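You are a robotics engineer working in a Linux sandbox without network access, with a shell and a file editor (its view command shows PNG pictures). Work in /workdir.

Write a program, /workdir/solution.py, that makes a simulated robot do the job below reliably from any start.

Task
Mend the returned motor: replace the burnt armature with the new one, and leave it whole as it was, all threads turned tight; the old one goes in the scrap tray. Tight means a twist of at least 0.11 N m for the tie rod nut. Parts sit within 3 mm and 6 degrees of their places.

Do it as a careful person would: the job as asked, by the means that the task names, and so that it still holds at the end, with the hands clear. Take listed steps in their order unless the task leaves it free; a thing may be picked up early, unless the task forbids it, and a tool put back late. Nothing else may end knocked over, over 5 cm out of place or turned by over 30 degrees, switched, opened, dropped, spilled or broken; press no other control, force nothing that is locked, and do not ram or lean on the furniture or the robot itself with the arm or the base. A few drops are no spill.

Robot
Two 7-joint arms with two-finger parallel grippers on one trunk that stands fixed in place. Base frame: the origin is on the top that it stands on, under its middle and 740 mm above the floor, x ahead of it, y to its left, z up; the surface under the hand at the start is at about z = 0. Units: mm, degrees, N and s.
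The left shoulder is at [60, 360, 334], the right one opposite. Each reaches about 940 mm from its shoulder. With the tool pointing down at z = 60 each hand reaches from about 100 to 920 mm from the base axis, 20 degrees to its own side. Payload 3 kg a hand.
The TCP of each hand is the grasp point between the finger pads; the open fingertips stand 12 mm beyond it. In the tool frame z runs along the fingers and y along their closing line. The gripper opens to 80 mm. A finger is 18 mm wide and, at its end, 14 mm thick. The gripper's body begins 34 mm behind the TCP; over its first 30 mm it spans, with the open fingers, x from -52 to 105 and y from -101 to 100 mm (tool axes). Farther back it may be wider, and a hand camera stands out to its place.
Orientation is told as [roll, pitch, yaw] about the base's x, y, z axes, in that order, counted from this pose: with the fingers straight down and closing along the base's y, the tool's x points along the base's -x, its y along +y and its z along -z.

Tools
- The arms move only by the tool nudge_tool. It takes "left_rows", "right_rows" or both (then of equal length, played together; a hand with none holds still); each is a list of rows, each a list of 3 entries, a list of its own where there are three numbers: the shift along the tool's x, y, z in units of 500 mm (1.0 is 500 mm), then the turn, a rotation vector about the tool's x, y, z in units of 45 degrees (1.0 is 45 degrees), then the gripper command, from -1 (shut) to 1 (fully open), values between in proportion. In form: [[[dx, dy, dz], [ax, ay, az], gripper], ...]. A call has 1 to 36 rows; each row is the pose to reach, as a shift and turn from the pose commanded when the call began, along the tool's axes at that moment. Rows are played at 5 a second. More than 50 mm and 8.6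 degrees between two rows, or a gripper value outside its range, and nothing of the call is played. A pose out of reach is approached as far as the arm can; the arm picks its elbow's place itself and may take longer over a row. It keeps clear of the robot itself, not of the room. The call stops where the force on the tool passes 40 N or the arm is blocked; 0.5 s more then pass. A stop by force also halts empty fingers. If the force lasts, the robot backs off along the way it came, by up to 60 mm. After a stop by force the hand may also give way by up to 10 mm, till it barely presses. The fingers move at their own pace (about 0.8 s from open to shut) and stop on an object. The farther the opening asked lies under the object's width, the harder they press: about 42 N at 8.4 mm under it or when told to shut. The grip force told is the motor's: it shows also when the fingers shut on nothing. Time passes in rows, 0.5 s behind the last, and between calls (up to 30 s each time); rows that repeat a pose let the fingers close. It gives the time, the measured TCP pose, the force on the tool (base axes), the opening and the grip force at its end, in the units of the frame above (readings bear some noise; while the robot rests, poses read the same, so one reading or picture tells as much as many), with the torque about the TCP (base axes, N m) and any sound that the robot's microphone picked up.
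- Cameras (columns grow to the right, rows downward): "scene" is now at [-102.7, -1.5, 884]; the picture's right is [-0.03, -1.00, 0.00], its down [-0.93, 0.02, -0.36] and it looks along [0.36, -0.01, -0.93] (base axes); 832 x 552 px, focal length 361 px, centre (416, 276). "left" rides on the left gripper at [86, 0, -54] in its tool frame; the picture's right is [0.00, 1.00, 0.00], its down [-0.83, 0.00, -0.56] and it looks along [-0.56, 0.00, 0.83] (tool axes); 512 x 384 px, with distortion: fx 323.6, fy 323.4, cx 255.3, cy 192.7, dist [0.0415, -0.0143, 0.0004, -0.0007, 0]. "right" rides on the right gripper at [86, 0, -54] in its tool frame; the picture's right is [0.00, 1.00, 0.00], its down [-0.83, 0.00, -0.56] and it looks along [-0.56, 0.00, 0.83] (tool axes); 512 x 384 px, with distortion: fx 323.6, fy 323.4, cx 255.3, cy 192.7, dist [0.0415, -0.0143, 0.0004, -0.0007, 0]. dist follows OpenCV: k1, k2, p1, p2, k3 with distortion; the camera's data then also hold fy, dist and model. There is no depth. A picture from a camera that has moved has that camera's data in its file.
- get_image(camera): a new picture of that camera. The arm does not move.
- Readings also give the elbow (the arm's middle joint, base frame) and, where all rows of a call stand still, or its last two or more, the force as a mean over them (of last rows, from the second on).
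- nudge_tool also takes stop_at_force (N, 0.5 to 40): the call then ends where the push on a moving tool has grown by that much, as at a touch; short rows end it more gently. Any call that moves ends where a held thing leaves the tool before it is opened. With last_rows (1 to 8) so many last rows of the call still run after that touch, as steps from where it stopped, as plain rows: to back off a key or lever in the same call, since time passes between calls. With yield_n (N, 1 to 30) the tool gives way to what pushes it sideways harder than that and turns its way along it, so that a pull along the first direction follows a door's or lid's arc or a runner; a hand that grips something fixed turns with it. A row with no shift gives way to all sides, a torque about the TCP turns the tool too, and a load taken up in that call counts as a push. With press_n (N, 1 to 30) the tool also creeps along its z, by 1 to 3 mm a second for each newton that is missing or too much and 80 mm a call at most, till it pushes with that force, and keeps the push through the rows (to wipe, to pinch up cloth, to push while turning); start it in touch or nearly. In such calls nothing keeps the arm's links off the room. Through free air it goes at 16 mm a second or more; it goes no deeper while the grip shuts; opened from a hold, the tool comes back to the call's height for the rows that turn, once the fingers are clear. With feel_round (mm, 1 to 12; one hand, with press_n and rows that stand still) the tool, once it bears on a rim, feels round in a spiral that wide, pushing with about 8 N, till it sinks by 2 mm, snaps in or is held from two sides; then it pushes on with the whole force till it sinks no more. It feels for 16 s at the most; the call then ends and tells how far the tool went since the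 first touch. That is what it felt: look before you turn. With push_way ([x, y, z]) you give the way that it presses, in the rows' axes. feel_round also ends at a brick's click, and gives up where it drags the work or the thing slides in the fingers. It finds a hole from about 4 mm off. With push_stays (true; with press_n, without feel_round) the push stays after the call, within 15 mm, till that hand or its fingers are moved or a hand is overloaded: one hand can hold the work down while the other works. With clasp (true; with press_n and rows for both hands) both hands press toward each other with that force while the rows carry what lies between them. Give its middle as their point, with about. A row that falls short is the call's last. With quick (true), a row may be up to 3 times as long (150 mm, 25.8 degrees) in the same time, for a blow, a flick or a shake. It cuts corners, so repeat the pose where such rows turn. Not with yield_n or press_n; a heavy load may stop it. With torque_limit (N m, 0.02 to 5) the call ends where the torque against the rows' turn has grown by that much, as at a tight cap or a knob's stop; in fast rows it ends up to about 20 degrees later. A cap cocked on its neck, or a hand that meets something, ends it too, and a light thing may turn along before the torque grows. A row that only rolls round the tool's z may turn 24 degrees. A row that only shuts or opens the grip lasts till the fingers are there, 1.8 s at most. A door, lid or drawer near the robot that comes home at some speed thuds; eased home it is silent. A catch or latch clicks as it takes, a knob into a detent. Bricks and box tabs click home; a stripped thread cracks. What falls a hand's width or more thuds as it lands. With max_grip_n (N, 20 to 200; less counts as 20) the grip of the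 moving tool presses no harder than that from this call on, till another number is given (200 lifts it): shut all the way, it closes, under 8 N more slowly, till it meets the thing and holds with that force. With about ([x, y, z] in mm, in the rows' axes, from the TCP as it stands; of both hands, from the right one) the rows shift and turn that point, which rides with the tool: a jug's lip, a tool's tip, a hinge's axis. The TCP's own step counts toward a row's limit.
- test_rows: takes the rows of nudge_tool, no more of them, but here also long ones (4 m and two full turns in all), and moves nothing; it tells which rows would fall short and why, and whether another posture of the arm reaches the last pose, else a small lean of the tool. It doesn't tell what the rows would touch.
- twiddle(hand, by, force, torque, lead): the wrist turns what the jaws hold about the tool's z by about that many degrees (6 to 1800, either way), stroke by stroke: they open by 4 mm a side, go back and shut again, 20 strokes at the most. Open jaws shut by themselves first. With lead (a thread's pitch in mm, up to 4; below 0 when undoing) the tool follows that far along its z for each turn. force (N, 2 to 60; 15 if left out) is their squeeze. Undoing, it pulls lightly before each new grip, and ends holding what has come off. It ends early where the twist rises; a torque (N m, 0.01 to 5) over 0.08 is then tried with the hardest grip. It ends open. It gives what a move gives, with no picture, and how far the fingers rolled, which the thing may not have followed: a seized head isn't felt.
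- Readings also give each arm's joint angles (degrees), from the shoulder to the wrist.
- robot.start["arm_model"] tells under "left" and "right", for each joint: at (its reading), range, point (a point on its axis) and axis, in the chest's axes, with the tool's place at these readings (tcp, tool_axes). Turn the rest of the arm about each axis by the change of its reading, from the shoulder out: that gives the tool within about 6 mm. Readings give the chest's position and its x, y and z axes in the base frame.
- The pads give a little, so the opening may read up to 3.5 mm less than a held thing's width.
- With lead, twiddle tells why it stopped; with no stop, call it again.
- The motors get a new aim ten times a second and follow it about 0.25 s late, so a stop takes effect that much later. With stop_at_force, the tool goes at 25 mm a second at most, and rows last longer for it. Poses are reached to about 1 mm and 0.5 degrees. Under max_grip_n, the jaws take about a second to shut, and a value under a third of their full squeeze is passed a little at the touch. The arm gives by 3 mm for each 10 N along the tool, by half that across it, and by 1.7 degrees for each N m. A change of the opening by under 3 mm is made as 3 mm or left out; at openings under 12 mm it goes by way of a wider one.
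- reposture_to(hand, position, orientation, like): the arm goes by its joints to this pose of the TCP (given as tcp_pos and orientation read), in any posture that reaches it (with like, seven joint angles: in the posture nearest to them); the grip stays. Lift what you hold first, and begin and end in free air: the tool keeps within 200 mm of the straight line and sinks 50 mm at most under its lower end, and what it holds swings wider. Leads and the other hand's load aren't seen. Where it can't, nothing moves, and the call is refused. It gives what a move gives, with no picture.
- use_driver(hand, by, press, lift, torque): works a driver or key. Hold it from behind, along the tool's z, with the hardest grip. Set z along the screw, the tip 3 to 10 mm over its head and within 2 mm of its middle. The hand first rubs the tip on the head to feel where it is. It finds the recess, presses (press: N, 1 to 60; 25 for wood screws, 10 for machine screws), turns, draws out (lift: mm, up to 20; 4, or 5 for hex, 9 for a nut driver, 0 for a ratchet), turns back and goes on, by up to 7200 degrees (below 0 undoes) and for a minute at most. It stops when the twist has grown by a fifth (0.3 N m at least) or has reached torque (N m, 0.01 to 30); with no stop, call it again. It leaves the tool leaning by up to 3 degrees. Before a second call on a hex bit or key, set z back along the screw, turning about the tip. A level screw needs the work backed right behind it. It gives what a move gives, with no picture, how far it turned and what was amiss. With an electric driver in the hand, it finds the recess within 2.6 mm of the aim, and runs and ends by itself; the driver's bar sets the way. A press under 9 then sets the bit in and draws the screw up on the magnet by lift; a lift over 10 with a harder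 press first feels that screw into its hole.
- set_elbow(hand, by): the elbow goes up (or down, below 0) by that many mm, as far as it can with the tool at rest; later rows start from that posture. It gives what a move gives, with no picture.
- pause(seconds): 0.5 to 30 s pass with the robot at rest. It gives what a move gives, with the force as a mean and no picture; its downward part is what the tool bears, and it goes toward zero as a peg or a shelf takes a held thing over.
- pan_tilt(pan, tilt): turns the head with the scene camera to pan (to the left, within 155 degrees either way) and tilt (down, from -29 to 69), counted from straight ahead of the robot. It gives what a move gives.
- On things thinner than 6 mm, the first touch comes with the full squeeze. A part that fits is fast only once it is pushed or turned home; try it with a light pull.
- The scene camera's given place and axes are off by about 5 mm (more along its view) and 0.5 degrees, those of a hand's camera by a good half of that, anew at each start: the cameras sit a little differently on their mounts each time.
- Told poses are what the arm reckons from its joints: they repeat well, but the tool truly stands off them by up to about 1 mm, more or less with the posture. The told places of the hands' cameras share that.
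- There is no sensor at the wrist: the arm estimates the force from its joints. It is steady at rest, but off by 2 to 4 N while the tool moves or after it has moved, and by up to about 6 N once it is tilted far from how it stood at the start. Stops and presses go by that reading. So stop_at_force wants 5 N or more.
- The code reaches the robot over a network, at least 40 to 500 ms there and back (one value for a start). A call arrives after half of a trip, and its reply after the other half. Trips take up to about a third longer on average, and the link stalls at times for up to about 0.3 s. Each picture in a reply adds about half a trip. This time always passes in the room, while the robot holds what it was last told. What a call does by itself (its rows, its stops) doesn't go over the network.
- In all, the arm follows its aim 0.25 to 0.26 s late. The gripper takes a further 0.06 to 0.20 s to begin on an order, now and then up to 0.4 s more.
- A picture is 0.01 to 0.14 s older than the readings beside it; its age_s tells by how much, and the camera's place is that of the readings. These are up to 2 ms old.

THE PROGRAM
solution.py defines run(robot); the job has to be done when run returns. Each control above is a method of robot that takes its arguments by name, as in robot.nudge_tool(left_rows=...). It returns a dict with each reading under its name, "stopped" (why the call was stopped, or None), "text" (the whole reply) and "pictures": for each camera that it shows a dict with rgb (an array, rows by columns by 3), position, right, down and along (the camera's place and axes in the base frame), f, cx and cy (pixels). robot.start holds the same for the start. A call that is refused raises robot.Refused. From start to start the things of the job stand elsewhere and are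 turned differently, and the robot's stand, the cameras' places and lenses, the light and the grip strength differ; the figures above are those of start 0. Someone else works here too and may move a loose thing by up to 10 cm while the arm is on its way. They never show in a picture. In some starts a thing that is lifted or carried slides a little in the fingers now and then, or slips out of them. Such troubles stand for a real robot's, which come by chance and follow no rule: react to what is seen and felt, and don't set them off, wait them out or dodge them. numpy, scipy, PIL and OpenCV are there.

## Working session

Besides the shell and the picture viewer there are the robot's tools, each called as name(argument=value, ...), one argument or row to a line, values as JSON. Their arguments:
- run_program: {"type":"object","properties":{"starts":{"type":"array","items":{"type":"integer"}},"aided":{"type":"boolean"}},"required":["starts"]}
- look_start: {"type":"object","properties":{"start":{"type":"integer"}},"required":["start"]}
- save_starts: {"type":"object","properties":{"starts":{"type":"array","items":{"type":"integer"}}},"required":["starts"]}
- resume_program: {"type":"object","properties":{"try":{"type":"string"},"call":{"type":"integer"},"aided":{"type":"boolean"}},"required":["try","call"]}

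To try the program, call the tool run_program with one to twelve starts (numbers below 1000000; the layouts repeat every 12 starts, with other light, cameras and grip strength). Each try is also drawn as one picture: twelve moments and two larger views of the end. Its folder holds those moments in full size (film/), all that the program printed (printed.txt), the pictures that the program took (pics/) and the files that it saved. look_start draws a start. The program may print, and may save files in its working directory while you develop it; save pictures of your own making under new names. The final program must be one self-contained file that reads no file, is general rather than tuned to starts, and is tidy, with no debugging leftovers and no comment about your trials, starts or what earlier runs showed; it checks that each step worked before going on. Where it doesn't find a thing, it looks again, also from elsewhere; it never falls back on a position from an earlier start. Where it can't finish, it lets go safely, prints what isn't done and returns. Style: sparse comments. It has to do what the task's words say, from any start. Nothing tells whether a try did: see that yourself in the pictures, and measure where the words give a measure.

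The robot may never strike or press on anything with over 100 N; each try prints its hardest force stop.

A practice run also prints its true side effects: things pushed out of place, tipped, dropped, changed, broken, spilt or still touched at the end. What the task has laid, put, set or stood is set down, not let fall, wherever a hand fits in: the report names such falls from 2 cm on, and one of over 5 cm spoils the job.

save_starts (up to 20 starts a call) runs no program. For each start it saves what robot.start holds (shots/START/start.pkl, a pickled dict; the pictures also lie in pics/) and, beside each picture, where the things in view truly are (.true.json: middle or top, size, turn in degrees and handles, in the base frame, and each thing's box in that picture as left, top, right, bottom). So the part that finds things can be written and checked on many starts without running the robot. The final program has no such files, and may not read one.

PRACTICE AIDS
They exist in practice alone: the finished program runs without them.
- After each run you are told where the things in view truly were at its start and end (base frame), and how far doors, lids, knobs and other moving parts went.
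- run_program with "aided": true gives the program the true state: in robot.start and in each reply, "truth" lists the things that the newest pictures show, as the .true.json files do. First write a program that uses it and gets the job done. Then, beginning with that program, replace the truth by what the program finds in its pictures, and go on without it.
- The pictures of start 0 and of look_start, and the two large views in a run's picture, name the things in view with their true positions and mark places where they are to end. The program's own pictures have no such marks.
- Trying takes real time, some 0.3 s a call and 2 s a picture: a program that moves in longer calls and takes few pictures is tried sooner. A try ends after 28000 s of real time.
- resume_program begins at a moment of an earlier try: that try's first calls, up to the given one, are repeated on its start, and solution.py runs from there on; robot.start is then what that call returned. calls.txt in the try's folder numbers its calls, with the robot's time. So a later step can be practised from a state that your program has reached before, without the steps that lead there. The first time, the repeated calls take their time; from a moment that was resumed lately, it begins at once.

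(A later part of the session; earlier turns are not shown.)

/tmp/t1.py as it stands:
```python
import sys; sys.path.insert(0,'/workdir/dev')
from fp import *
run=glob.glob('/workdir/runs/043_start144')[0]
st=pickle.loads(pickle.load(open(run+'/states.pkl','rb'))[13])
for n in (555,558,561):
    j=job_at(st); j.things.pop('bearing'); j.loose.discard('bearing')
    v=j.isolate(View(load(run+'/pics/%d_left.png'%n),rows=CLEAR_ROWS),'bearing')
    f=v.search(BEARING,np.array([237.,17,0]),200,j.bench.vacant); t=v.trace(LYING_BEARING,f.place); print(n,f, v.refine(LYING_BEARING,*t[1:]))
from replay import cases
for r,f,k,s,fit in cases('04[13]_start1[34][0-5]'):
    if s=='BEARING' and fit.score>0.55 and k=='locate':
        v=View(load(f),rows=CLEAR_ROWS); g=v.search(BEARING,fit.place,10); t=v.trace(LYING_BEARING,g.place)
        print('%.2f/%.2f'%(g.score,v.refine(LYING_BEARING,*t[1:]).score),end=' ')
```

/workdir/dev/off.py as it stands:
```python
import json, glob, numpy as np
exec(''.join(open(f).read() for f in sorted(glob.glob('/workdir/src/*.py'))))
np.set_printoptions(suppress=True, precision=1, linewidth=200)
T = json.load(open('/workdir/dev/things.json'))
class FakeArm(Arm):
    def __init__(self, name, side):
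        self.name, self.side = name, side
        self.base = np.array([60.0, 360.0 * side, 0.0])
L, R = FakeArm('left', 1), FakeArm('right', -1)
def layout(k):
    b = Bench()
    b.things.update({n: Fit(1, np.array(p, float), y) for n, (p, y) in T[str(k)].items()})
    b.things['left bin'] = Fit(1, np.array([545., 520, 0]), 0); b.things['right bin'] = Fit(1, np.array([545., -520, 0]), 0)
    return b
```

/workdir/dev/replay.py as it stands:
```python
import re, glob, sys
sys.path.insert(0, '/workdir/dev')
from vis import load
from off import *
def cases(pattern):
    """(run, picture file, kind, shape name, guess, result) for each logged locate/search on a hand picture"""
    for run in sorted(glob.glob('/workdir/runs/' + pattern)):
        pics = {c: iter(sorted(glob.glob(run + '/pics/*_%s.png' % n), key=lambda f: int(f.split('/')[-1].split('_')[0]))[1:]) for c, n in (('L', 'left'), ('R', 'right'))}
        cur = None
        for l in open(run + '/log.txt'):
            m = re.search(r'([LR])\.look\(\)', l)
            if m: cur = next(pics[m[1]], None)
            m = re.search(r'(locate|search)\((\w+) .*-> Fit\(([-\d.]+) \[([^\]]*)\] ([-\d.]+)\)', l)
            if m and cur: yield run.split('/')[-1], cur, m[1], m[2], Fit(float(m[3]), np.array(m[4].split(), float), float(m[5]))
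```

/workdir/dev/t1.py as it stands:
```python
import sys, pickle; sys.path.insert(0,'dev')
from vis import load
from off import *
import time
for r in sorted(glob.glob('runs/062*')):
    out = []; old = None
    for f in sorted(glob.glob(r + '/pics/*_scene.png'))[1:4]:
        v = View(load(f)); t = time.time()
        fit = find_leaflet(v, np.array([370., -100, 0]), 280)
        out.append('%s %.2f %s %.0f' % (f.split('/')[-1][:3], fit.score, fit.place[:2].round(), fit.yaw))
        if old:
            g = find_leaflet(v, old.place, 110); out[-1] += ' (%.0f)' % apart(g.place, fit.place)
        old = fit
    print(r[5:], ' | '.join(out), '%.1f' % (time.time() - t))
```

run_program(
  starts=[204,205,206,207,208,209,210,211,212,213,214,215],
  aided=true,
)

```text
start 204: the program ran to its end; ended at 1140 s after 484 calls; force stops 1, the hardest at 40 N; side effects: none; picture: runs/069_start204/film.png
truly, at the start (base frame, mm): motor housing middle [210.0, 0.0, 76.0], turned -90.0 degrees; new armature middle [131.0, -195.0, 15.0], turned -110.0 degrees; brush ring middle [210.0, 0.0, 82.0], turned -90.0 degrees; end shield middle [210.0, 0.0, 101.0], turned -90.0 degrees; tie rod nut middle [210.0, 31.0, 122.0], turned -90.0 degrees; tie rod nut middle [210.0, -31.0, 122.0], turned -90.0 degrees; scrap tray top [304.0, 300.0, 4.0], turned -63.0 degrees; returned motor leaflet middle [400.0, -90.0, 133.0], turned -89.0 degrees; parts bin middle [545.0, 520.0, 35.0], turned -90.0 degrees; scrap tray middle [304.0, 300.0, 15.0], turned -63.0 degrees
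truly, at the end (base frame, mm): motor housing middle [209.0, 0.0, 76.0], turned -90.0 degrees; new armature middle [209.0, 0.0, 64.0], turned 144.0 degrees; brush ring middle [130.0, -122.0, 6.0], turned 149.0 degrees; tie rod nut middle [219.0, -160.0, 7.0], turned -78.0 degrees; tie rod nut middle [376.0, 381.0, 7.0], turned -68.0 degrees; burnt armature middle [303.0, 295.0, 19.0], turned -64.0 degrees; returned motor leaflet middle [400.0, -90.0, 133.0], turned -89.0 degrees; scrap tray middle [304.0, 300.0, 15.0], turned -63.0 degrees
Trouble in "take off the first nut": the first nut slipped out of the left hand
Trouble in "take off the second nut": the second nut slipped out of the left hand
Trouble in "take out the old armature": the right hand closed to 43 mm on a thing of 30 mm
Trouble in "take off the bearing": the bearing slipped out of the left hand
The motor is mended and the burnt armature is in the scrap tray.

start 205: the program ran to its end; ended at 956 s after 433 calls; force stops 0; side effects: none; picture: runs/069_start205/film.png
truly, at the start (base frame, mm): motor housing middle [210.0, -150.0, 76.0], turned -90.0 degrees; new armature middle [317.0, -256.0, 15.0], turned 134.0 degrees; brush ring middle [210.0, -150.0, 82.0], turned -90.0 degrees; end shield middle [210.0, -150.0, 101.0], turned -90.0 degrees; tie rod nut middle [210.0, -119.0, 122.0], turned -90.0 degrees; tie rod nut middle [210.0, -181.0, 122.0], turned -90.0 degrees; scrap tray top [251.0, 192.0, 4.0], turned -104.0 degrees; returned motor leaflet middle [504.0, -189.0, 133.0], turned -86.0 degrees; parts bin middle [545.0, -670.0, 35.0], turned -90.0 degrees; scrap tray middle [251.0, 192.0, 15.0], turned -104.0 degrees
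truly, at the end (base frame, mm): motor housing middle [210.0, -150.0, 76.0], turned -89.0 degrees; new armature middle [209.0, -149.0, 64.0], turned 143.0 degrees; brush ring middle [196.0, -8.0, 6.0], turned -69.0 degrees; brass spacer middle [196.0, 78.0, 4.0], turned -123.0 degrees; rear bearing middle [328.0, 43.0, 4.0], turned -30.0 degrees; end shield middle [330.0, -235.0, 14.0], turned 1.0 degrees; tie rod nut middle [305.0, -138.0, 7.0], turned 80.0 degrees; tie rod nut middle [268.0, 31.0, 7.0], turned -154.0 degrees; burnt armature middle [247.0, 194.0, 19.0], turned -14.0 degrees; scrap tray top [251.0, 192.0, 4.0], turned -104.0 degrees; returned motor leaflet middle [504.0, -189.0, 133.0], turned -86.0 degrees; scrap tray middle [251.0, 192.0, 15.0], turned -104.0 degrees
Trouble in "take off the shield": the shield slipped out of the left hand
Trouble in "take off the ring": the ring slipped out of the left hand
Trouble in "fit the armature": the armature slipped out of the left hand
The motor is mended and the burnt armature is in the scrap tray.

start 206: the program ran to its end; ended at 1366 s after 595 calls; force stops 0; side effects: none; picture: runs/069_start206/film.png
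truly, at the start (base frame, mm): motor housing middle [210.0, -150.0, 76.0], turned -90.0 degrees; new armature middle [332.0, -263.0, 15.0], turned 130.0 degrees; brush ring middle [210.0, -150.0, 82.0], turned -90.0 degrees; end shield middle [210.0, -150.0, 101.0], turned -90.0 degrees; tie rod nut middle [210.0, -119.0, 122.0], turned -90.0 degrees; tie rod nut middle [210.0, -181.0, 122.0], turned -90.0 degrees; scrap tray top [204.0, 197.0, 4.0], turned -124.0 degrees; returned motor leaflet middle [501.0, -91.0, 133.0], turned -91.0 degrees; parts bin middle [545.0, -670.0, 35.0], turned -90.0 degrees
truly, at the end (base frame, mm): new armature middle [209.0, -149.0, 64.0], turned 47.0 degrees; brush ring middle [303.0, 162.0, 6.0], turned -48.0 degrees; rear bearing middle [367.0, 300.0, 4.0], turned 33.0 degrees; end shield middle [195.0, 18.0, 14.0], turned -119.0 degrees; burnt armature middle [202.0, 195.0, 19.0], turned -34.0 degrees; scrap tray top [201.0, 199.0, 4.0], turned -124.0 degrees; returned motor leaflet middle [511.0, -90.0, 133.0], turned -89.0 degrees; scrap tray middle [201.0, 199.0, 15.0], turned -124.0 degrees
Trouble in "lay the new armature ready": the armature slipped out of the left hand
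Trouble in "fit the armature": the armature slipped out of the right hand
Trouble in "fit the armature": the armature is not on the motor
Trouble in "fit the armature": the armature slipped out of the right hand
Trouble in "fit the armature": the armature seems to have moved
The motor is mended and the burnt armature is in the scrap tray.

start 207: the program ran to its end; ended at 1182 s after 493 calls; force stops 0; side effects: none; picture: runs/069_start207/film.png
truly, at the start (base frame, mm): motor housing middle [210.0, -150.0, 76.0], turned -90.0 degrees; new armature middle [324.0, -341.0, 15.0], turned -110.0 degrees; brush ring middle [210.0, -150.0, 82.0], turned -90.0 degrees; end shield middle [210.0, -150.0, 101.0], turned -90.0 degrees; tie rod nut middle [210.0, -119.0, 122.0], turned -90.0 degrees; tie rod nut middle [210.0, -181.0, 122.0], turned -90.0 degrees; scrap tray top [216.0, 120.0, 4.0], turned -80.0 degrees; parts bin middle [545.0, -670.0, 35.0], turned -90.0 degrees; returned motor leaflet middle [493.0, -195.0, 133.0], turned -88.0 degrees
truly, at the end (base frame, mm): new armature middle [210.0, -150.0, 64.0], turned 19.0 degrees; end shield middle [317.0, -294.0, 14.0], turned -113.0 degrees; burnt armature middle [220.0, 119.0, 19.0], turned 2.0 degrees; scrap tray top [216.0, 120.0, 4.0], turned -80.0 degrees; returned motor leaflet middle [494.0, -195.0, 133.0], turned -88.0 degrees; scrap tray middle [216.0, 120.0, 15.0], turned -80.0 degrees
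Trouble in "take off the shield": the shield slipped out of the left hand
Trouble in "take off the bearing": the bearing slipped out of the left hand
Trouble in "take off the ring": the ring slipped out of the left hand
The motor is mended and the burnt armature is in the scrap tray.

start 208: the program ran to its end; ended at 1181 s after 487 calls; force stops 0; side effects: none; picture: runs/069_start208/film.png
truly, at the start (base frame, mm): motor housing middle [210.0, -150.0, 76.0], turned -90.0 degrees; new armature middle [95.0, -142.0, 15.0], turned -74.0 degrees; brush ring middle [210.0, -150.0, 82.0], turned -90.0 degrees; end shield middle [210.0, -150.0, 101.0], turned -90.0 degrees; tie rod nut middle [210.0, -119.0, 122.0], turned -90.0 degrees; tie rod nut middle [210.0, -181.0, 122.0], turned -90.0 degrees; scrap tray top [246.0, 179.0, 4.0], turned -76.0 degrees; returned motor leaflet middle [461.0, -218.0, 133.0], turned -74.0 degrees; parts bin middle [545.0, -670.0, 35.0], turned -90.0 degrees
truly, at the end (base frame, mm): new armature middle [211.0, -150.0, 64.0], turned -167.0 degrees; brush ring middle [196.0, -7.0, 6.0], turned -59.0 degrees; brass spacer middle [400.0, 209.0, 4.0], turned -90.0 degrees; rear bearing middle [329.0, -328.0, 4.0], turned 0.0 degrees; end shield middle [287.0, 8.0, 14.0], turned -61.0 degrees; tie rod nut middle [170.0, 78.0, 7.0], turned -64.0 degrees; burnt armature middle [249.0, 181.0, 19.0], turned 6.0 degrees; scrap tray top [246.0, 179.0, 4.0], turned -76.0 degrees; returned motor leaflet middle [461.0, -218.0, 133.0], turned -74.0 degrees; scrap tray middle [246.0, 179.0, 15.0], turned -76.0 degrees
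Trouble in "take off the shield": the shield slipped out of the left hand
Trouble in "take off the bearing": the bearing slipped out of the left hand
Trouble in "take off the ring": the ring slipped out of the left hand
The motor is mended and the burnt armature is in the scrap tray.

start 209: the program ran to its end; ended at 1342 s after 668 calls; force stops 0; side effects: none; picture: runs/069_start209/film.png
truly, at the start (base frame, mm): motor housing middle [210.0, -150.0, 76.0], turned -90.0 degrees; new armature middle [340.0, -311.0, 15.0], turned 48.0 degrees; brush ring middle [210.0, -150.0, 82.0], turned -90.0 degrees; end shield middle [210.0, -150.0, 101.0], turned -90.0 degrees; tie rod nut middle [210.0, -119.0, 122.0], turned -90.0 degrees; tie rod nut middle [210.0, -181.0, 122.0], turned -90.0 degrees; scrap tray top [158.0, 88.0, 4.0], turned -89.0 degrees; returned motor leaflet middle [510.0, -77.0, 133.0], turned -93.0 degrees; parts bin middle [545.0, -670.0, 35.0], turned -90.0 degrees
truly, at the end (base frame, mm): 
Trouble in "lay the new armature ready": the armature seems to have moved
Trouble in "take off the first nut": the first nut slipped out of the left hand
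Trouble in "take out the old armature": the old armature slipped out of the left hand
Trouble in "fit the armature": the armature slipped out of the right hand
Trouble in "fit the armature": the armature slipped out of the right hand
Trouble in "fit the armature": the armature is not on the motor
Trouble in "fit the armature": the left hand has no room at the armature
Trouble in "fit the armature": the left hand has no room at the armature
Trouble in "fit the armature": the left hand has no room at the armature
Trouble in "fit the armature": the left hand has no room at the armature
Trouble in "fit the armature": the left hand has no room at the armature
Trouble in "fit the armature": the left hand has no room at the armature
Trouble in "fit the armature": the left hand has no room at the armature
Not done: fit the armature

start 210: the program ran to its end; ended at 1217 s after 534 calls; force stops 0; side effects: none; picture: runs/069_start210/film.png
truly, at the start (base frame, mm): motor housing middle [210.0, -150.0, 76.0], turned -90.0 degrees; new armature middle [275.0, -271.0, 15.0], turned 137.0 degrees; brush ring middle [210.0, -150.0, 82.0], turned -90.0 degrees; end shield middle [210.0, -150.0, 101.0], turned -90.0 degrees; tie rod nut middle [210.0, -119.0, 122.0], turned -90.0 degrees; tie rod nut middle [210.0, -181.0, 122.0], turned -90.0 degrees; scrap tray top [181.0, 173.0, 4.0], turned -105.0 degrees; returned motor leaflet middle [491.0, -31.0, 133.0], turned -86.0 degrees; parts bin middle [545.0, -670.0, 35.0], turned -90.0 degrees
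truly, at the end (base frame, mm): motor housing middle [210.0, -150.0, 76.0], turned -90.0 degrees; new armature middle [209.0, -150.0, 64.0], turned -142.0 degrees; brush ring middle [357.0, -331.0, 6.0], turned 146.0 degrees; brass spacer middle [231.0, 30.0, 4.0], turned -88.0 degrees; rear bearing middle [352.0, -90.0, 4.0], turned 0.0 degrees; end shield middle [335.0, -221.0, 14.0], turned 4.0 degrees; tie rod nut middle [304.0, -126.0, 7.0], turned 129.0 degrees; tie rod nut middle [195.0, -7.0, 7.0], turned -109.0 degrees; burnt armature middle [172.0, 153.0, 19.0], turned 148.0 degrees; scrap tray top [181.0, 173.0, 4.0], turned -105.0 degrees; returned motor leaflet middle [493.0, -31.0, 133.0], turned -86.0 degrees; scrap tray middle [181.0, 173.0, 15.0], turned -105.0 degrees
Trouble in "lay the new armature ready": the armature slipped out of the left hand
Trouble in "take off the bearing": the bearing slipped out of the left hand
Trouble in "take off the ring": the ring slipped out of the left hand
Trouble in "scrap the old armature": the old armature slipped out of the right hand
The motor is mended and the burnt armature is in the scrap tray.

start 211: the program ran to its end; ended at 996 s after 455 calls; force stops 1, the hardest at 40 N; side effects: none; picture: runs/069_start211/film.png
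truly, at the start (base frame, mm): motor housing middle [210.0, 50.0, 76.0], turned -90.0 degrees; new armature middle [236.0, -38.0, 15.0], turned -162.0 degrees; brush ring middle [210.0, 50.0, 82.0], turned -90.0 degrees; end shield middle [210.0, 50.0, 101.0], turned -90.0 degrees; tie rod nut middle [210.0, 81.0, 122.0], turned -90.0 degrees; tie rod nut middle [210.0, 19.0, 122.0], turned -90.0 degrees; scrap tray top [321.0, 361.0, 4.0], turned -87.0 degrees; returned motor leaflet middle [457.0, -4.0, 133.0], turned -78.0 degrees; scrap tray middle [321.0, 361.0, 15.0], turned -87.0 degrees; parts bin middle [545.0, 570.0, 35.0], turned -90.0 degrees
truly, at the end (base frame, mm): motor housing middle [210.0, 49.0, 76.0], turned -90.0 degrees; new armature middle [209.0, 49.0, 64.0], turned 139.0 degrees; brush ring middle [163.0, -105.0, 6.0], turned -88.0 degrees; rear bearing middle [328.0, -149.0, 4.0], turned 0.0 degrees; end shield middle [460.0, 366.0, 14.0], turned 60.0 degrees; tie rod nut middle [304.0, -42.0, 7.0], turned -64.0 degrees; tie rod nut middle [220.0, -66.0, 7.0], turned 51.0 degrees; returned motor leaflet middle [465.0, -19.0, 133.0], turned -80.0 degrees; scrap tray middle [321.0, 361.0, 15.0], turned -87.0 degrees
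Trouble in "take off the spacer": the spacer slipped out of the left hand
Trouble in "take off the spacer": the spacer slipped out of the left hand
The motor is mended and the burnt armature is in the scrap tray.

start 212: the program ran to its end; ended at 1132 s after 745 calls; force stops 2, the hardest at 40 N; side effects: none; picture: runs/069_start212/film.png
truly, at the start (base frame, mm): motor housing middle [210.0, -150.0, 76.0], turned -90.0 degrees; new armature middle [276.0, -41.0, 15.0], turned -62.0 degrees; brush ring middle [210.0, -150.0, 82.0], turned -90.0 degrees; end shield middle [210.0, -150.0, 101.0], turned -90.0 degrees; tie rod nut middle [210.0, -119.0, 122.0], turned -90.0 degrees; tie rod nut middle [210.0, -181.0, 122.0], turned -90.0 degrees; scrap tray top [254.0, 181.0, 4.0], turned -68.0 degrees; returned motor leaflet middle [471.0, -270.0, 133.0], turned -78.0 degrees; parts bin middle [545.0, -670.0, 35.0], turned -90.0 degrees; scrap tray middle [254.0, 181.0, 15.0], turned -68.0 degrees
truly, at the end (base frame, mm): new armature middle [210.0, -149.0, 64.0], turned 169.0 degrees; brush ring middle [399.0, 78.0, 6.0], turned 150.0 degrees; rear bearing middle [183.0, -30.0, 4.0], turned -90.0 degrees; end shield middle [332.0, -29.0, 14.0], turned -105.0 degrees; tie rod nut middle [196.0, 18.0, 7.0], turned -127.0 degrees; burnt armature middle [255.0, 179.0, 19.0], turned -157.0 degrees; scrap tray top [254.0, 181.0, 4.0], turned -68.0 degrees; returned motor leaflet middle [503.0, -270.0, 133.0], turned -86.0 degrees; scrap tray middle [254.0, 181.0, 15.0], turned -68.0 degrees
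Trouble in "take off the shield": the shield slipped out of the left hand
Trouble in "take off the bearing": the bearing slipped out of the left hand
Trouble in "take off the bearing": the left hand was stopped: stopped in row 15 (left hand): the force on the tool passed its limit at 40 N (the readings are from after the stop); the commanded pose is now the measured one
Trouble in "take off the bearing": the left hand was stopped: stopped in row 11 (left hand): the force on the tool passed its limit at 40 N (the readings are from after the stop); the commanded pose is now the measured one
Trouble in "take off the ring": the ring slipped out of the left hand
The motor is mended and the burnt armature is in the scrap tray.

start 213: the program ran to its end; ended at 974 s after 487 calls; force stops 1, the hardest at 40 N; side effects: none; picture: runs/069_start213/film.png
truly, at the start (base frame, mm): motor housing middle [210.0, -150.0, 76.0], turned -90.0 degrees; new armature middle [244.0, -267.0, 15.0], turned -96.0 degrees; brush ring middle [210.0, -150.0, 82.0], turned -90.0 degrees; end shield middle [210.0, -150.0, 101.0], turned -90.0 degrees; tie rod nut middle [210.0, -119.0, 122.0], turned -90.0 degrees; tie rod nut middle [210.0, -181.0, 122.0], turned -90.0 degrees; scrap tray top [177.0, 139.0, 4.0], turned -106.0 degrees; returned motor leaflet middle [472.0, -79.0, 133.0], turned -81.0 degrees; parts bin middle [545.0, -670.0, 35.0], turned -90.0 degrees; scrap tray middle [177.0, 139.0, 15.0], turned -106.0 degrees
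truly, at the end (base frame, mm): new armature middle [210.0, -149.0, 64.0], turned 1.0 degrees; brush ring middle [326.0, 186.0, 6.0], turned -179.0 degrees; tie rod nut middle [208.0, -30.0, 7.0], turned -140.0 degrees; burnt armature middle [182.0, 136.0, 19.0], turned -16.0 degrees; scrap tray top [177.0, 139.0, 4.0], turned -106.0 degrees; returned motor leaflet middle [495.0, -75.0, 133.0], turned -85.0 degrees; scrap tray middle [177.0, 139.0, 15.0], turned -106.0 degrees
Trouble in "lay the new armature ready": the armature slipped out of the left hand
Trouble in "lay the new armature ready": the armature is lost
Trouble in "take off the first nut": the first nut slipped out of the left hand
Trouble in "take off the shield": the shield slipped out of the left hand
The motor is mended and the burnt armature is in the scrap tray.

start 214: the program ran to its end; ended at 1528 s after 942 calls; force stops 0; side effects: none; picture: runs/069_start214/film.png
truly, at the start (base frame, mm): motor housing middle [210.0, -150.0, 76.0], turned -90.0 degrees; new armature middle [99.0, -171.0, 15.0], turned 165.0 degrees; brush ring middle [210.0, -150.0, 82.0], turned -90.0 degrees; end shield middle [210.0, -150.0, 101.0], turned -90.0 degrees; tie rod nut middle [210.0, -119.0, 122.0], turned -90.0 degrees; tie rod nut middle [210.0, -181.0, 122.0], turned -90.0 degrees; scrap tray top [203.0, 109.0, 4.0], turned -98.0 degrees; returned motor leaflet middle [447.0, -253.0, 133.0], turned -96.0 degrees
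truly, at the end (base frame, mm): motor housing middle [210.0, -150.0, 76.0], turned -90.0 degrees; new armature middle [199.0, 70.0, 19.0], turned -45.0 degrees; brush ring middle [210.0, -150.0, 82.0], turned -90.0 degrees; end shield middle [210.0, -150.0, 101.0], turned -90.0 degrees; tie rod nut middle [210.0, -119.0, 122.0], turned -90.0 degrees; tie rod nut middle [210.0, -181.0, 122.0], turned -90.0 degrees; scrap tray top [198.0, 110.0, 4.0], turned -98.0 degrees
Trouble in "lay the new armature ready": the armature slipped out of the left hand
Trouble in "lay the new armature ready": the armature is lost
Trouble in "lay the new armature ready": the armature is lost
Trouble in "lay the new armature ready": the armature is lost
Trouble in "lay the new armature ready": the armature is lost
Trouble in "lay the new armature ready": the armature is lost
Trouble in "lay the new armature ready": the armature is lost
Trouble in "lay the new armature ready": the armature is lost
Trouble in "lay the new armature ready": the armature is lost
Trouble in "lay the new armature ready": the armature is lost
Not done: lay the new armature ready, take off the first nut, take off the second nut, take off the shield, take out the old armature, take off the bearing, take off the spacer, take off the ring, scrap the old armature, fit the armature

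start 215: the program ran to its end; ended at 804 s after 353 calls; force stops 0; side effects: none; picture: runs/069_start215/film.png
truly, at the start (base frame, mm): motor housing middle [210.0, -50.0, 76.0], turned -90.0 degrees; new armature middle [299.0, -141.0, 15.0], turned 100.0 degrees; brush ring middle [210.0, -50.0, 82.0], turned -90.0 degrees; end shield middle [210.0, -50.0, 101.0], turned -90.0 degrees; tie rod nut middle [210.0, -19.0, 122.0], turned -90.0 degrees; tie rod nut middle [210.0, -81.0, 122.0], turned -90.0 degrees; scrap tray top [135.0, 157.0, 4.0], turned -77.0 degrees; returned motor leaflet middle [522.0, 32.0, 133.0], turned -89.0 degrees; parts bin middle [545.0, 470.0, 35.0], turned -90.0 degrees
truly, at the end (base frame, mm): motor housing middle [209.0, -50.0, 76.0], turned -90.0 degrees; new armature middle [209.0, -50.0, 64.0], turned 22.0 degrees; brush ring middle [353.0, -30.0, 6.0], turned 0.0 degrees; rear bearing middle [366.0, -198.0, 4.0], turned 0.0 degrees; end shield middle [291.0, 79.0, 14.0], turned 150.0 degrees; tie rod nut middle [387.0, -89.0, 7.0], turned -52.0 degrees; burnt armature middle [139.0, 139.0, 19.0], turned -139.0 degrees; scrap tray top [135.0, 157.0, 4.0], turned -77.0 degrees; scrap tray middle [135.0, 157.0, 15.0], turned -77.0 degrees; returned motor leaflet middle [522.0, 32.0, 133.0], turned -89.0 degrees
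The motor is mended and the burnt armature is in the scrap tray.
```

```bash
cd /workdir; for s in $(seq 204 215); do echo "== $s"; grep -E "####|STOP.*limit at 40" runs/069_start$s/log.txt | sed 's/^ *//' | cut -c1-130; done; cat dev/c.sh
```

```text
== 204
STOP #60 nudge_tool stopped in row 16 (left hand): the force on the tool passed its limit at 40 N (the readings are from after the
#### DROP first nut left [250. -23. 288.] gap 0.0
#### DROP second nut left [376. 377. 246.] gap 0.0
#### DROP bearing left [320. 100. 450.] gap 0.0
== 205
#### DROP shield left [ 210. -151.  133.] gap 0.0
#### DROP ring left [320. 101. 418.] gap 0.0
#### DROP armature left [ 209. -150.  209.] gap 0.0
== 206
#### DROP armature left [329. -30.  48.] gap 0.0
#### DROP armature right [ 400. -460.  380.] gap 0.0
#### DROP armature right [ 378. -120.  145.] gap 0.0
== 207
#### DROP shield left [ 263. -193.  177.] gap 0.0
#### DROP bearing left [320. 101. 448.] gap 0.0
#### DROP ring left [320. 101. 430.] gap 0.0
== 208
#### DROP shield left [292.  30. 176.] gap 0.0
#### DROP bearing left [321.  99. 449.] gap 0.0
#### DROP ring left [320. 100. 432.] gap 0.0
== 209
#### DROP first nut left [ 301. -137.  170.] gap 0.0
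#### DROP armature right [ 428. -359.  310.] gap 0.0
== 210
#### DROP armature left [290. -58. 114.] gap 0.0
#### DROP bearing left [320. 100. 449.] gap 0.0
#### DROP ring left [320. 100. 389.] gap 11.7
== 211
STOP #59 nudge_tool stopped in row 15 (left hand): the force on the tool passed its limit at 40 N (the readings are from after the
#### DROP spacer left [320. 101. 448.] gap 0.0
#### DROP spacer left [ 328. -209.   94.] gap 0.0
== 212
#### DROP shield left [350.  -6. 176.] gap 0.0
#### DROP bearing left [320. 100. 448.] gap 0.0
STOP #236 nudge_tool stopped in row 15 (left hand): the force on the tool passed its limit at 40 N (the readings are from after th
STOP #241 nudge_tool stopped in row 11 (left hand): the force on the tool passed its limit at 40 N (the readings are from after th
#### DROP ring left [320. 101. 432.] gap 0.0
== 213
#### DROP armature left [376. -18. 338.] gap 0.0
STOP #138 nudge_tool stopped in row 15 (left hand): the force on the tool passed its limit at 40 N (the readings are from after th
#### DROP first nut left [ 281. -135.  170.] gap 0.0
#### DROP shield left [ 214. -153.  177.] gap 0.0
== 214
== 215
#!/bin/bash
# usage: c.sh RUN FROMREGEX NLINES [width] : compact log from first match
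f=$(ls -d /workdir/runs/$1* | head -1)/log.txt
awk -v r="$2" '$0 ~ r {p=1} p' $f | grep -v "odd #\|reaches(\|> measure\|> examine\|> confirm\|\.hold(\|STOP.*as much as\|> spot_for\|free_hands\|> recover\|< find\|< pick\|> pick\|< measure\|> look_over\|> take\|> set_down\|!! \(pick\|fetch\|fit\|find\|examine\|take\)(" | sed 's/ -> None//; s/ e\[[^]]*\]//; s/ T[-0-9.]* / /; s/<bound[^)]*)/)/; s/<function[^>]*>[^>]*>[^>]*>//; s/<generator[^>]*>//; s/  */ /g; s/\[ /[/g; s/\.0\b//g; s/ F\[[^]]*\]//' | head -${3:-50} | cut -c1-${4:-160}
```

```bash
cd /workdir && for s in 204 211 213; do echo "== $s"; n=$(grep -n "limit at 40" runs/069_start$s/log.txt | head -1 | cut -d: -f1); sed -n "$((n-5)),$((n+2))p" runs/069_start$s/log.txt | sed 's/^ *//' | cut -c1-230; done; echo == 212;  dev/c.sh 069_start212 "DROP bearing" 60 200
```

```text
== 204
> take_off(first nut)
> probe(first nut)
> stand_back(R)
> touch([209.02  30.34 160.  ] -89.69 0 123.20 7.00)
edge_out(L) -> None 
STOP #60 nudge_tool stopped in row 16 (left hand): the force on the tool passed its limit at 40 N (the readings are from after the stop); the commanded pose is now the me
L.feel([209.02  30.34 135.3 ] 7.00 1.50) -> True | #60 t110 p[208.7  30.2 141.6] ypr[-89.6  -0.    0.1] e[0. 0. 0.] F[ 0.7 -1.5  0.4] T-0.06 gap 0.0/0 j[ 59   6   2 -25]
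< touch -> 129.50 
== 211
> take_off(first nut)
> probe(first nut)
> stand_back(R)
> touch([209.85  80.55 160.  ] -90.09 0 123.20 7.00)
edge_out(L) -> None 
STOP #59 nudge_tool stopped in row 15 (left hand): the force on the tool passed its limit at 40 N (the readings are from after the stop); the commanded pose is now the me
L.feel([209.85  80.55 135.3 ] 7.00 1.50) -> True | #59 t102 p[209.9  80.4 141.3] ypr[-90.1   0.    0. ] e[0. 0. 0.] F[ 0.7 -0.2  1.4] T-0.05 gap 0.0/0 j[ 42  23  15 -38]
< touch -> 129.20 
== 213
> take_off(first nut)
> probe(first nut)
> stand_back(R)
> touch([ 209.78 -118.4   160.  ] -90.26 0 123.20 7.00)
edge_out(L) -> None 
STOP #138 nudge_tool stopped in row 15 (left hand): the force on the tool passed its limit at 40 N (the readings are from after the stop); the commanded pose is now the me
L.feel([ 209.78 -118.4   135.3 ] 7.00 1.50) -> True | #138 t189 p[ 210.2 -118.9  141.2] ypr[-90.3   0.1   0. ] e[0. 0. 0.] F[-0.4  1.   0.5] T0.02 gap 0.0/0 j[ 29  41 -17  -5]
< touch -> 129.10 
== 212
 #### DROP bearing left [320. 100. 448.] gap 0
 !! park(L) the bearing slipped out of the left hand 
 !! strip(bearing 102) the bearing slipped out of the left hand 
 edge_out(L) 
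 > find(bearing False)
 > view_of([320. 100.1 0. ])
 edge_out(L) 
 L.look() -> | #228 t447 p[310.2 43.2 245.8] ypr[-99.7 24.8 0.1] gap 58/0 j[54 3 -16 -32]
 truth brush ring [83, -712, 401] yaw -159 tilt 1
 < view_of -> ( [320. 100.1 0. ] 200) {'bearing': 'unclear'}
 search(BEARING [320. 100.1 0. ] 200 ) -> Fit(0.31 [457.16 -59.26 0. ] 0) 
 search(LYING_BEARING [320. 100.1 0. ] 200 ) -> Fit(0.40 [447.66 -56.22 0. ] 80.4) 
 edge_out(L) 
 L.look() -> | #231 t450 p[392.2 -56.7 145.9] ypr[-179.8 25.2 0.1] gap 58/0 j[50 1 -54 -79]
 truth brush ring [83, -712, 401] yaw -159 tilt 0
 search(BEARING [447.66 -56.22 0. ] 110 ) -> Fit(0.15 [514.22 -48.69 0. ] 0) 
 search(LYING_BEARING [447.66 -56.22 0. ] 110 ) -> Fit(0.20 [515.82 -48.09 0. ] 9.2) 
 < look_over -> (None None) {'bearing': 'unclear'}
 search(BEARING [320. 100.1 0. ] 200 ) -> Fit(0.53 [475.61 -57.67 0. ] 0) 
 search(LYING_BEARING [320. 100.1 0. ] 200 ) -> Fit(0.53 [511.07 -49.59 0. ] 106.4) 
 edge_out(L) 
 edge_out(L) 
 L.reposture([270. -60. 330.]) | #234 t455 p[270. -59.8 330.1] ypr[-108.3 0. 0.1] gap 58/0 j[60 2 0 -45]
 STOP #236 nudge_tool stopped in row 15 (left hand): the force on the tool passed its limit at 40 N (the readings are from after the stop); the commanded pose is now the me
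 !! look_over(L bearing Fit(0.53 [511.07 -49.59 0. ] 106.4)) the left hand was stopped: stopped in row 15 (left hand): the force on the tool passed its limit at 40 N (the readings are from after the s
 !! recover() the left hand was stopped: stopped in row 15 (left hand): the force on the tool passed its limit at 40 N (the readings are from after the stop); the commanded pose is now the measured on
 edge_out(L) 
 > find(bearing True)
 > view_of([320. 100.1 0. ])
 edge_out(L) 
 L.look() -> | #239 t461 p[277.2 64.1 246.2] ypr[-140.2 25. 0.2] gap 58/0 j[57 5 -27 -59]
 truth returned motor leaflet [472, -270, 133] yaw -78 tilt 0
 < view_of -> ( [320. 100.1 0. ] 200) {'bearing': 'unclear'}
 search(BEARING [320. 100.1 0. ] 200 ) -> Fit(0.36 [510.23 -48.8 0. ] 0) 
 search(LYING_BEARING [320. 100.1 0. ] 200 ) -> Fit(0.43 [511.28 -48.74 0. ] 123.8) 
 edge_out(L) 
 STOP #241 nudge_tool stopped in row 11 (left hand): the force on the tool passed its limit at 40 N (the readings are from after the stop); the commanded pose is now the me
 !! look_over(L bearing Fit(0.43 [511.28 -48.74 0. ] 123.8)) the left hand was stopped: stopped in row 11 (left hand): the force on the tool passed its limit at 40 N (the readings are from after the s
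 !! recover() the left hand was stopped: stopped in row 11 (left hand): the force on the tool passed its limit at 40 N (the readings are from after the stop); the commanded pose is now the measured on
 edge_out(L) 
 > find(bearing True)
 > view_of([320. 100.1 0. ])
 edge_out(L) 
 L.look() -> | #244 t466 p[276.2 63.6 246.1] ypr[-140.1 24.8 0.4] gap 58/0 j[56 7 -27 -59]
 truth returned motor leaflet [474, -271, 133] yaw -79 tilt 0
 < view_of -> ( [320. 100.1 0. ] 200) {'bearing': 'unclear'}
 search(BEARING [320. 100.1 0. ] 200 ) -> Fit(0.28 [512.11 -47.7 0. ] 0) 
 search(LYING_BEARING [320. 100.1 0. ] 200 ) -> Fit(0.36 [512.16 -48.65 0. ] 129) 
 edge_out(L) 
 L.look() -> | #247 t470 p[455.7 -49. 145.1] ypr[179.9 25.1 0.1] gap 58/0 j[53 -7 -48 -89]
 truth returned motor leaflet [503, -270, 133] yaw -86 tilt 0
 search(BEARING [512.16 -48.65 0. ] 110 ) -> Fit(0.00 [395. -70.31 0. ] 0) 
 search(LYING_BEARING [512.16 -48.65 0. ] 110 ) -> Fit(0.19 [426.94 -66.73 0. ] 14.5) 
 < look_over -> (None None) {'bearing': 'unclear'}
 search(BEARING [320. 100.1 0. ] 200 ) -> Fit(0.26 [373.37 -75.35 0. ] 0) 
 search(LYING_BEARING [320. 100.1 0. ] 200 ) -> Fit(0.31 [368.04 -72.86 0. ] 62.7) 
 edge_out(L) 
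 edge_out(L) 
 L.reposture([270. -60. 330.]) | #250 t475 p[269.8 -60.5 330. ] ypr[-108.5 0.1 0. ] gap 58/0 j[61 2 0 -45]
 L.look() -> | #253 t479 p[312.2 -72.4 145.1] ypr[-179.8 25.1 0.1] gap 58/0 j[60 1 -52 -71]
```

```bash
cd /workdir && for s in 206 211 213; do echo "== $s"; grep -n -E "truth returned motor leaflet|####|==== STEP" runs/069_start$s/log.txt | sed 's/  */ /g' | cut -c1-100 | grep -v "STEP [1-3] " | tr '\n' ';'; echo; done; grep -l "limit at 40" runs/0[45]*/log.txt | wc -l; ls runs/0[45]*/log.txt | wc -l; grep -h -A1 "limit at 40" runs/0[45]*/log.txt | grep -E "^ *[LR]\.|!!" | sed 's/^ *//' | cut -c1-70 | head -40
```

```text
== 206
1: ==== STEP 0 find the things after call 0 t 0.0;22: truth returned motor leaflet [501.0, -91.0, 133.0] yaw -91.0 tilt 0;69: #### DROP armature left [329. -30. 48.] gap 0.0;227: ==== STEP 4 take off the shield after call 169 t 375.6;253: ==== STEP 5 take out the old armature after call 187 t 417.8;275: ==== STEP 6 take off the bearing after call 209 t 476.7;286: ==== STEP 7 take off the spacer after call 223 t 519.3;312: ==== STEP 8 take off the ring after call 254 t 603.8;338: ==== STEP 9 scrap the old armature after call 285 t 689.1;373: ==== STEP 10 fit the armature after call 310 t 748.8;419: #### DROP armature right [ 400. -460. 380.] gap 0.0;443: truth returned motor leaflet [506.0, -90.0, 133.0] yaw -89.0 tilt 0;447: ==== STEP 10 fit the armature after call 355 t 850.1;504: ==== STEP 10 fit the armature after call 400 t 946.7;586: #### DROP armature right [ 378. -120. 145.] gap 0.0;604: truth returned motor leaflet [511.0, -90.0, 133.0] yaw -89.0 tilt 0;622: ==== STEP 10 fit the armature after call 484 t 1121.9;667: ==== STEP 10 fit the armature after call 503 t 1151.7;
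== 211
1: ==== STEP 0 find the things after call 0 t 0.0;22: truth returned motor leaflet [457.0, -4.0, 133.0] yaw -78.0 tilt 0;208: ==== STEP 4 take off the shield after call 165 t 341.0;233: ==== STEP 5 take out the old armature after call 184 t 385.3;257: ==== STEP 6 take off the bearing after call 209 t 445.4;268: ==== STEP 7 take off the spacer after call 223 t 484.8;286: #### DROP spacer left [320. 101. 448.] gap 0.0;301: truth returned motor leaflet [465.0, -19.0, 133.0] yaw -80.0 tilt 0;311: ==== STEP 7 take off the spacer after call 256 t 555.7;334: #### DROP spacer left [ 328. -209. 94.] gap 0.0;377: ==== STEP 7 take off the spacer after call 310 t 653.1;379: ==== STEP 8 take off the ring after call 310 t 653.1;406: ==== STEP 9 scrap the old armature after call 341 t 731.5;439: ==== STEP 10 fit the armature after call 369 t 811.2;
== 213
1: ==== STEP 0 find the things after call 0 t 0.0;22: truth returned motor leaflet [472.0, -79.0, 133.0] yaw -81.0 tilt 0;95: #### DROP armature left [376. -18. 338.] gap 0.0;112: truth returned motor leaflet [495.0, -75.0, 133.0] yaw -85.0 tilt 0;289: #### DROP first nut left [ 281. -135. 170.] gap 0.0;397: ==== STEP 4 take off the shield after call 263 t 444.5;420: #### DROP shield left [ 214. -153. 177.] gap 0.0;452: ==== STEP 4 take off the shield after call 284 t 478.2;454: ==== STEP 5 take out the old armature after call 284 t 478.2;476: ==== STEP 6 take off the bearing after call 306 t 534.4;487: ==== STEP 7 take off the spacer after call 320 t 576.1;513: ==== STEP 8 take off the ring after call 351 t 656.7;540: ==== STEP 9 scrap the old armature after call 382 t 739.5;570: ==== STEP 10 fit the armature after call 405 t 785.1;
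7
76
L.feel([328.   445.46  13.1 ]) -> True | #332 t653 p[328.3 445.6  14.9
L.feel([340. 174.  20.]) -> True | #180 t372 p[340.1 173.8  22.9] ypr[
L.feel([210.44  80.62 135.3 ] 7.00 1.50) -> True | #78 t95 p[211.   80
L.feel([ 328. -234.   20.]) -> True | #198 t479 p[ 327.7 -234.3   22.2
L.feel([209.38  82.12 135.3 ] 7.00 1.50) -> True | #809 t1620 p[209.1 
L.feel([ 316. -222.   13.]) -> True | #913 t1732 p[ 315.9 -221.5   14.
R.feel([ 424. -330.   20.]) -> True | #1532 t2794 p[ 423.6 -329.8   22
R.feel([ 424. -330.   20.]) -> True | #1753 t3169 p[ 424.4 -330.    22
L.close_on(19 7 6.00) -> None | #520 t1164 p[387.7 378.3  13.3] ypr[60
```

```bash
cd /workdir && c() { sed -n "$2p" runs/069_start$1/log.txt | grep -v "odd #\|reaches(\|edge_out" | sed 's/ -> None//; s/ e\[[^]]*\]//; s/ T[-0-9.]* / /; s/<generator[^>]*>//; s/  */ /g; s/\[ /[/g; s/\.0\b//g' | cut -c1-170; }; echo 211; c 211 286,304; echo 213; c 213 95,114; echo 206; c 206 419,445
```

```text
211
 #### DROP spacer left [320. 101. 448.] gap 0
 !! park(L) the spacer slipped out of the left hand 
 !! strip(spacer 94) the spacer slipped out of the left hand 
 > recover()
 > free_hands()
 > find(spacer False)
 > view_of([319.9 100.6 0. ])
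 L.look() -> | #253 t552 p[308.8 45. 244.3] ypr[-100.1 25.3 -0.4] F[0.9 0.1 1.2] gap 57.5/0 j[54 4 -16 -32]
 truth brush ring [76, -712, 398] yaw 149 tilt 16
 truth rear bearing [328, -149, 4] yaw 0 tilt 0
 truth end shield [460, 366, 14] yaw 60 tilt 0
 truth tie rod nut [304, -42, 7] yaw -64 tilt 0
 truth tie rod nut [220, -66, 7] yaw 51 tilt 0
 truth returned motor leaflet [465, -19, 133] yaw -80 tilt 0
 < view_of -> ( [319.9 100.6 0. ] 200) {'spacer': 'unclear'}
 search(SPACER [319.9 100.6 0. ] 200 <bound method Bench.vacant of <<run_path>.Bench object at 0x7f1fd2ec6660>>) -> Fit(0.00 [113. -106.3 0. ] 0) 
 > view_of([319.9 100.6 0. ] True)
213
 #### DROP armature left [376. -18. 338.] gap 0
 !! set_down(L Fit(10.70 [328. 258. 0.] 30) Grasp([0. 0. 23.26] [30. 44. 180. 0. -12. 4.])) the armature slipped out of the left hand 
 !! park(L) the armature slipped out of the left hand 
 !! lay_ready(armature) the armature slipped out of the left hand 
 !! plan_bench() the armature slipped out of the left hand 
 > recover()
 > free_hands()
 > find(armature False)
 > view_of([375.5 -18.5 0. ])
 > stand_back(R)
 L.reposture([270. -60. 330.]) | #68 t82 p[270.2 -60.1 329.7] ypr[-108.6 0. -0.1] F[0.3 0.5 1. ] gap 0/20 j[61 1 0 -45]
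 L.look() -> | #71 t84 p[347.9 -67.3 245.7] ypr[-119.7 25.2 0.2] F[0. 1.2 0.4] gap 0/21 j[59 3 -23 -44]
 truth new armature [145, -33, 15] yaw 1 tilt 90
 truth returned motor leaflet [495, -75, 133] yaw -85 tilt 0
 < view_of -> ( [375.5 -18.5 0. ] 200) {'armature': 'unclear'}
 search(ARMATURE [375.5 -18.5 0. ] 200 <bound method Bench.vacant of <<run_path>.Bench object at 0x7f3e91b9e660>>) -> Fit(0.23 [179.13 -58.11 0. ] 148.3) 
206
 #### DROP armature right [400. -460. 380.] gap 0
 !! present() the armature slipped out of the right hand 
 !! hand_over_new() the armature slipped out of the right hand 
 !! fit(armature) the armature slipped out of the right hand 
 > recover()
 > free_hands()
 > find(armature False)
 > view_of([400.5 -459.7 0. ])
 > stand_back(L)
 R.look() -> | #351 t837 p[428. -508.9 244.9] ypr[-59.6 25.2 0. ] F[-1.5 -0.3 1.2] gap 0/25 j[-10 -17 11 26]
 truth new armature [268, 132, 15] yaw 160 tilt 90
 truth brush ring [303, 162, 6] yaw -48 tilt 0
 truth rear bearing [367, 300, 4] yaw 33 tilt 0
 truth tie rod nut [281, -159, 7] yaw 123 tilt 90
 truth burnt armature [202, 195, 19] yaw -34 tilt 90
 truth scrap tray [201, 199, 4] yaw -124 tilt None
 < view_of -> ( [400.5 -459.7 0. ] 200) {'armature': 'unclear'}
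 search(ARMATURE [400.5 -459.7 0. ] 200 <bound method Bench.vacant of <<run_path>.Bench object at 0x7f86432c2660>>) -> Fit(0.02 [464.6 -306.01 0. ] 1.2) 
 > view_of([400.5 -459.7 0. ] True)
 > stand_back(L)
 R.look() -> | #355 t850 p[428.7 -410.3 245.8] ypr[60. 24.9 0.1] F[-0.4 -1.1 0.7] gap 0/25 j[5 -4 -25 -43]
 truth returned motor leaflet [506, -90, 133] yaw -89 tilt 0
 < view_of -> ( [400.5 -459.7 0. ] 200) {'armature': 'unclear'}
 search(ARMATURE [400.5 -459.7 0. ] 200 <bound method Bench.vacant of <<run_path>.Bench object at 0x7f86432c2660>>) -> Fit(0.01 [242.77 -437.6 0. ] 183.2) 
```

```bash
cd /workdir && sed -i "s/runs\/062\*/runs\/068*/" dev/t1.py && python dev/t1.py; sed -n 23,286p runs/069_start211/log.txt | grep -E "park|set_down|take\(|STEP|best_grasp|reposture|look\(" | grep -v "^ *<" | sed 's/ -> None//; s/ e\[[^]]*\]//; s/ T[-0-9.]* / /; s/  */ /g; s/\[ /[/g; s/\.0\b//g; s/ F\[[^]]*\]//' | cut -c1-150
```

```text
068_start204 013 0.40 [300. -90.] 0 | 406 0.40 [300. -90.] 0 (0) | 425 0.40 [300. -90.] 0 (0) 0.1
068_start205 012 0.55 [ 413. -186.] 4 | 357 0.55 [ 413. -186.] 4 (0) | 376 0.55 [ 413. -186.] 4 (0) 0.1
068_start206 013 0.53 [404. -75.] -1 | 101 0.53 [404. -76.] -1 (0) | 101 0.53 [408. -76.] -1 (0) 0.1
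068_start207 013 0.55 [ 410. -215.] 2 | 379 0.55 [ 410. -215.] 2 (0) | 398 0.55 [ 410. -215.] 2 (0) 0.1
068_start208 013 0.54 [ 377. -242.] 15 | 368 0.54 [ 377. -242.] 15 (0) | 388 0.54 [ 377. -242.] 15 (0) 0.1
068_start209 013 0.53 [424. -80.] -3 | 074 0.54 [424. -80.] -3 (0) | 095 0.54 [424. -80.] -3 (0) 0.1
068_start210 013 0.53 [406. -27.] 3 | 380 0.53 [406. -27.] 3 (0) | 399 0.53 [406. -27.] 3 (0) 0.1
068_start211 012 0.55 [369. -26.] 12 | 361 0.55 [369. -26.] 12 (0) | 384 0.55 [369. -26.] 12 (0) 0.1
068_start212 012 0.55 [ 372. -291.] 11 | 356 0.55 [ 372. -291.] 11 (1) | 375 0.55 [ 372. -291.] 11 (1) 0.1
068_start213 013 0.52 [380. -91.] 9 | 093 0.52 [380. -91.] 9 (0) | 116 0.52 [380. -91.] 9 (0) 0.1
068_start214 013 0.54 [ 371. -254.] -6 | 261 0.54 [ 371. -254.] -6 (0) | 267 0.54 [ 371. -254.] -6 (0) 0.1
068_start215 012 0.54 [439.  32.] 1 | 322 0.54 [439.  32.] 1 (0) | 342 0.54 [439.  32.] 1 (0) 0.1
 L.look() -> | #18 t28 p[209.4 47.8 185.4] ypr[-19.3 0.1 -0.2] gap 80.1/0 j[45 21 13 35]
 L.look() -> | #21 t34 p[209. 47.2 185. ] ypr[160.2 0.1 0. ] gap 80.1/0 j[74 -11 -7 -130]
 ==== STEP 1 lay the new armature ready after call 21 t 33.8
 L.look() -> | #24 t38 p[229.3 -38.3 160.8] ypr[158.2 1.9 -0.3] gap 80.1/0 j[77 -10 -3 -131]
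 L.look() -> | #27 t44 p[229.4 -38.5 160.9] ypr[-21.8 1.9 0.1] gap 80.1/0 j[63 3 2 42]
 best_grasp(L [248] armature) -> Grasp([-36. 0. 19.] [5. 38. 200. 15. 0. 13.]) 
 > take(L armature Grasp([-36. 0. 19.] [5. 38. 200. 15. 0. 13.]) 6)
 L.look() -> | #34 t55 p[195.9 -51.4 89.9] ypr[-141.8 15.1 0. ] gap 38/0 j[73 0 -27 -43]
 > park(L)
 > set_down(L Fit(8.37 [340. -306. 0.] 210) Grasp([-36. 0. 19.] [5. 38. 180. 15. 0. 13.]))
 L.look() -> | #48 t85 p[339.3 -305.9 85.3] ypr[-22.2 0.2 -0.1] gap 38.2/0 j[73 -8 8 40]
 L.look() -> | #51 t91 p[339.6 -306.3 86. ] ypr[157.7 -0.1 0.2] gap 38.2/0 j[49 23 -23 -123]
 ==== STEP 2 take off the first nut after call 55 t 90.7
 > park(L)
 > set_down(L Fit(10.72 [304. -42. 0.] 0) Grasp([0. 0. 15.] [14.5 30.5 0. 0. 0. 0. ]))
 ==== STEP 3 take off the second nut after call 109 t 209.7
 > park(L)
 > set_down(L Fit(9.51 [220. -66. 0.] 120) Grasp([0. 0. 15.] [14.5 30.5 0. 0. 0. 0. ]))
 ==== STEP 4 take off the shield after call 165 t 341
 > park(L)
 > set_down(L Fit(-0.09 [460. 366. 0.] 60) Grasp([0. 0. 22.] [45. 61. 0. 0. 0. 0.]))
 ==== STEP 5 take out the old armature after call 184 t 385.3
 L.reposture([270. -60. 330.]) | #187 t395 p[270. -60.3 330.2] ypr[-108.4 0. -0.2] gap 60.6/0 j[62 1 0 -45]
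 R.reposture([400. -460. 380.] -90) | #203 t427 p[400. -460.1 379.8] ypr[-89.8 -0.1 0.1] gap 52/0 j[-17 0 0 73]
 ==== STEP 6 take off the bearing after call 209 t 445.4
 > park(L)
 > set_down(L Fit(6.55 [328. -150. 0.] 0) Grasp([0. 0. 13.5] [19. 35. 0. 0. 0. 0.]))
 ==== STEP 7 take off the spacer after call 223 t 484.8
 > park(L)
```

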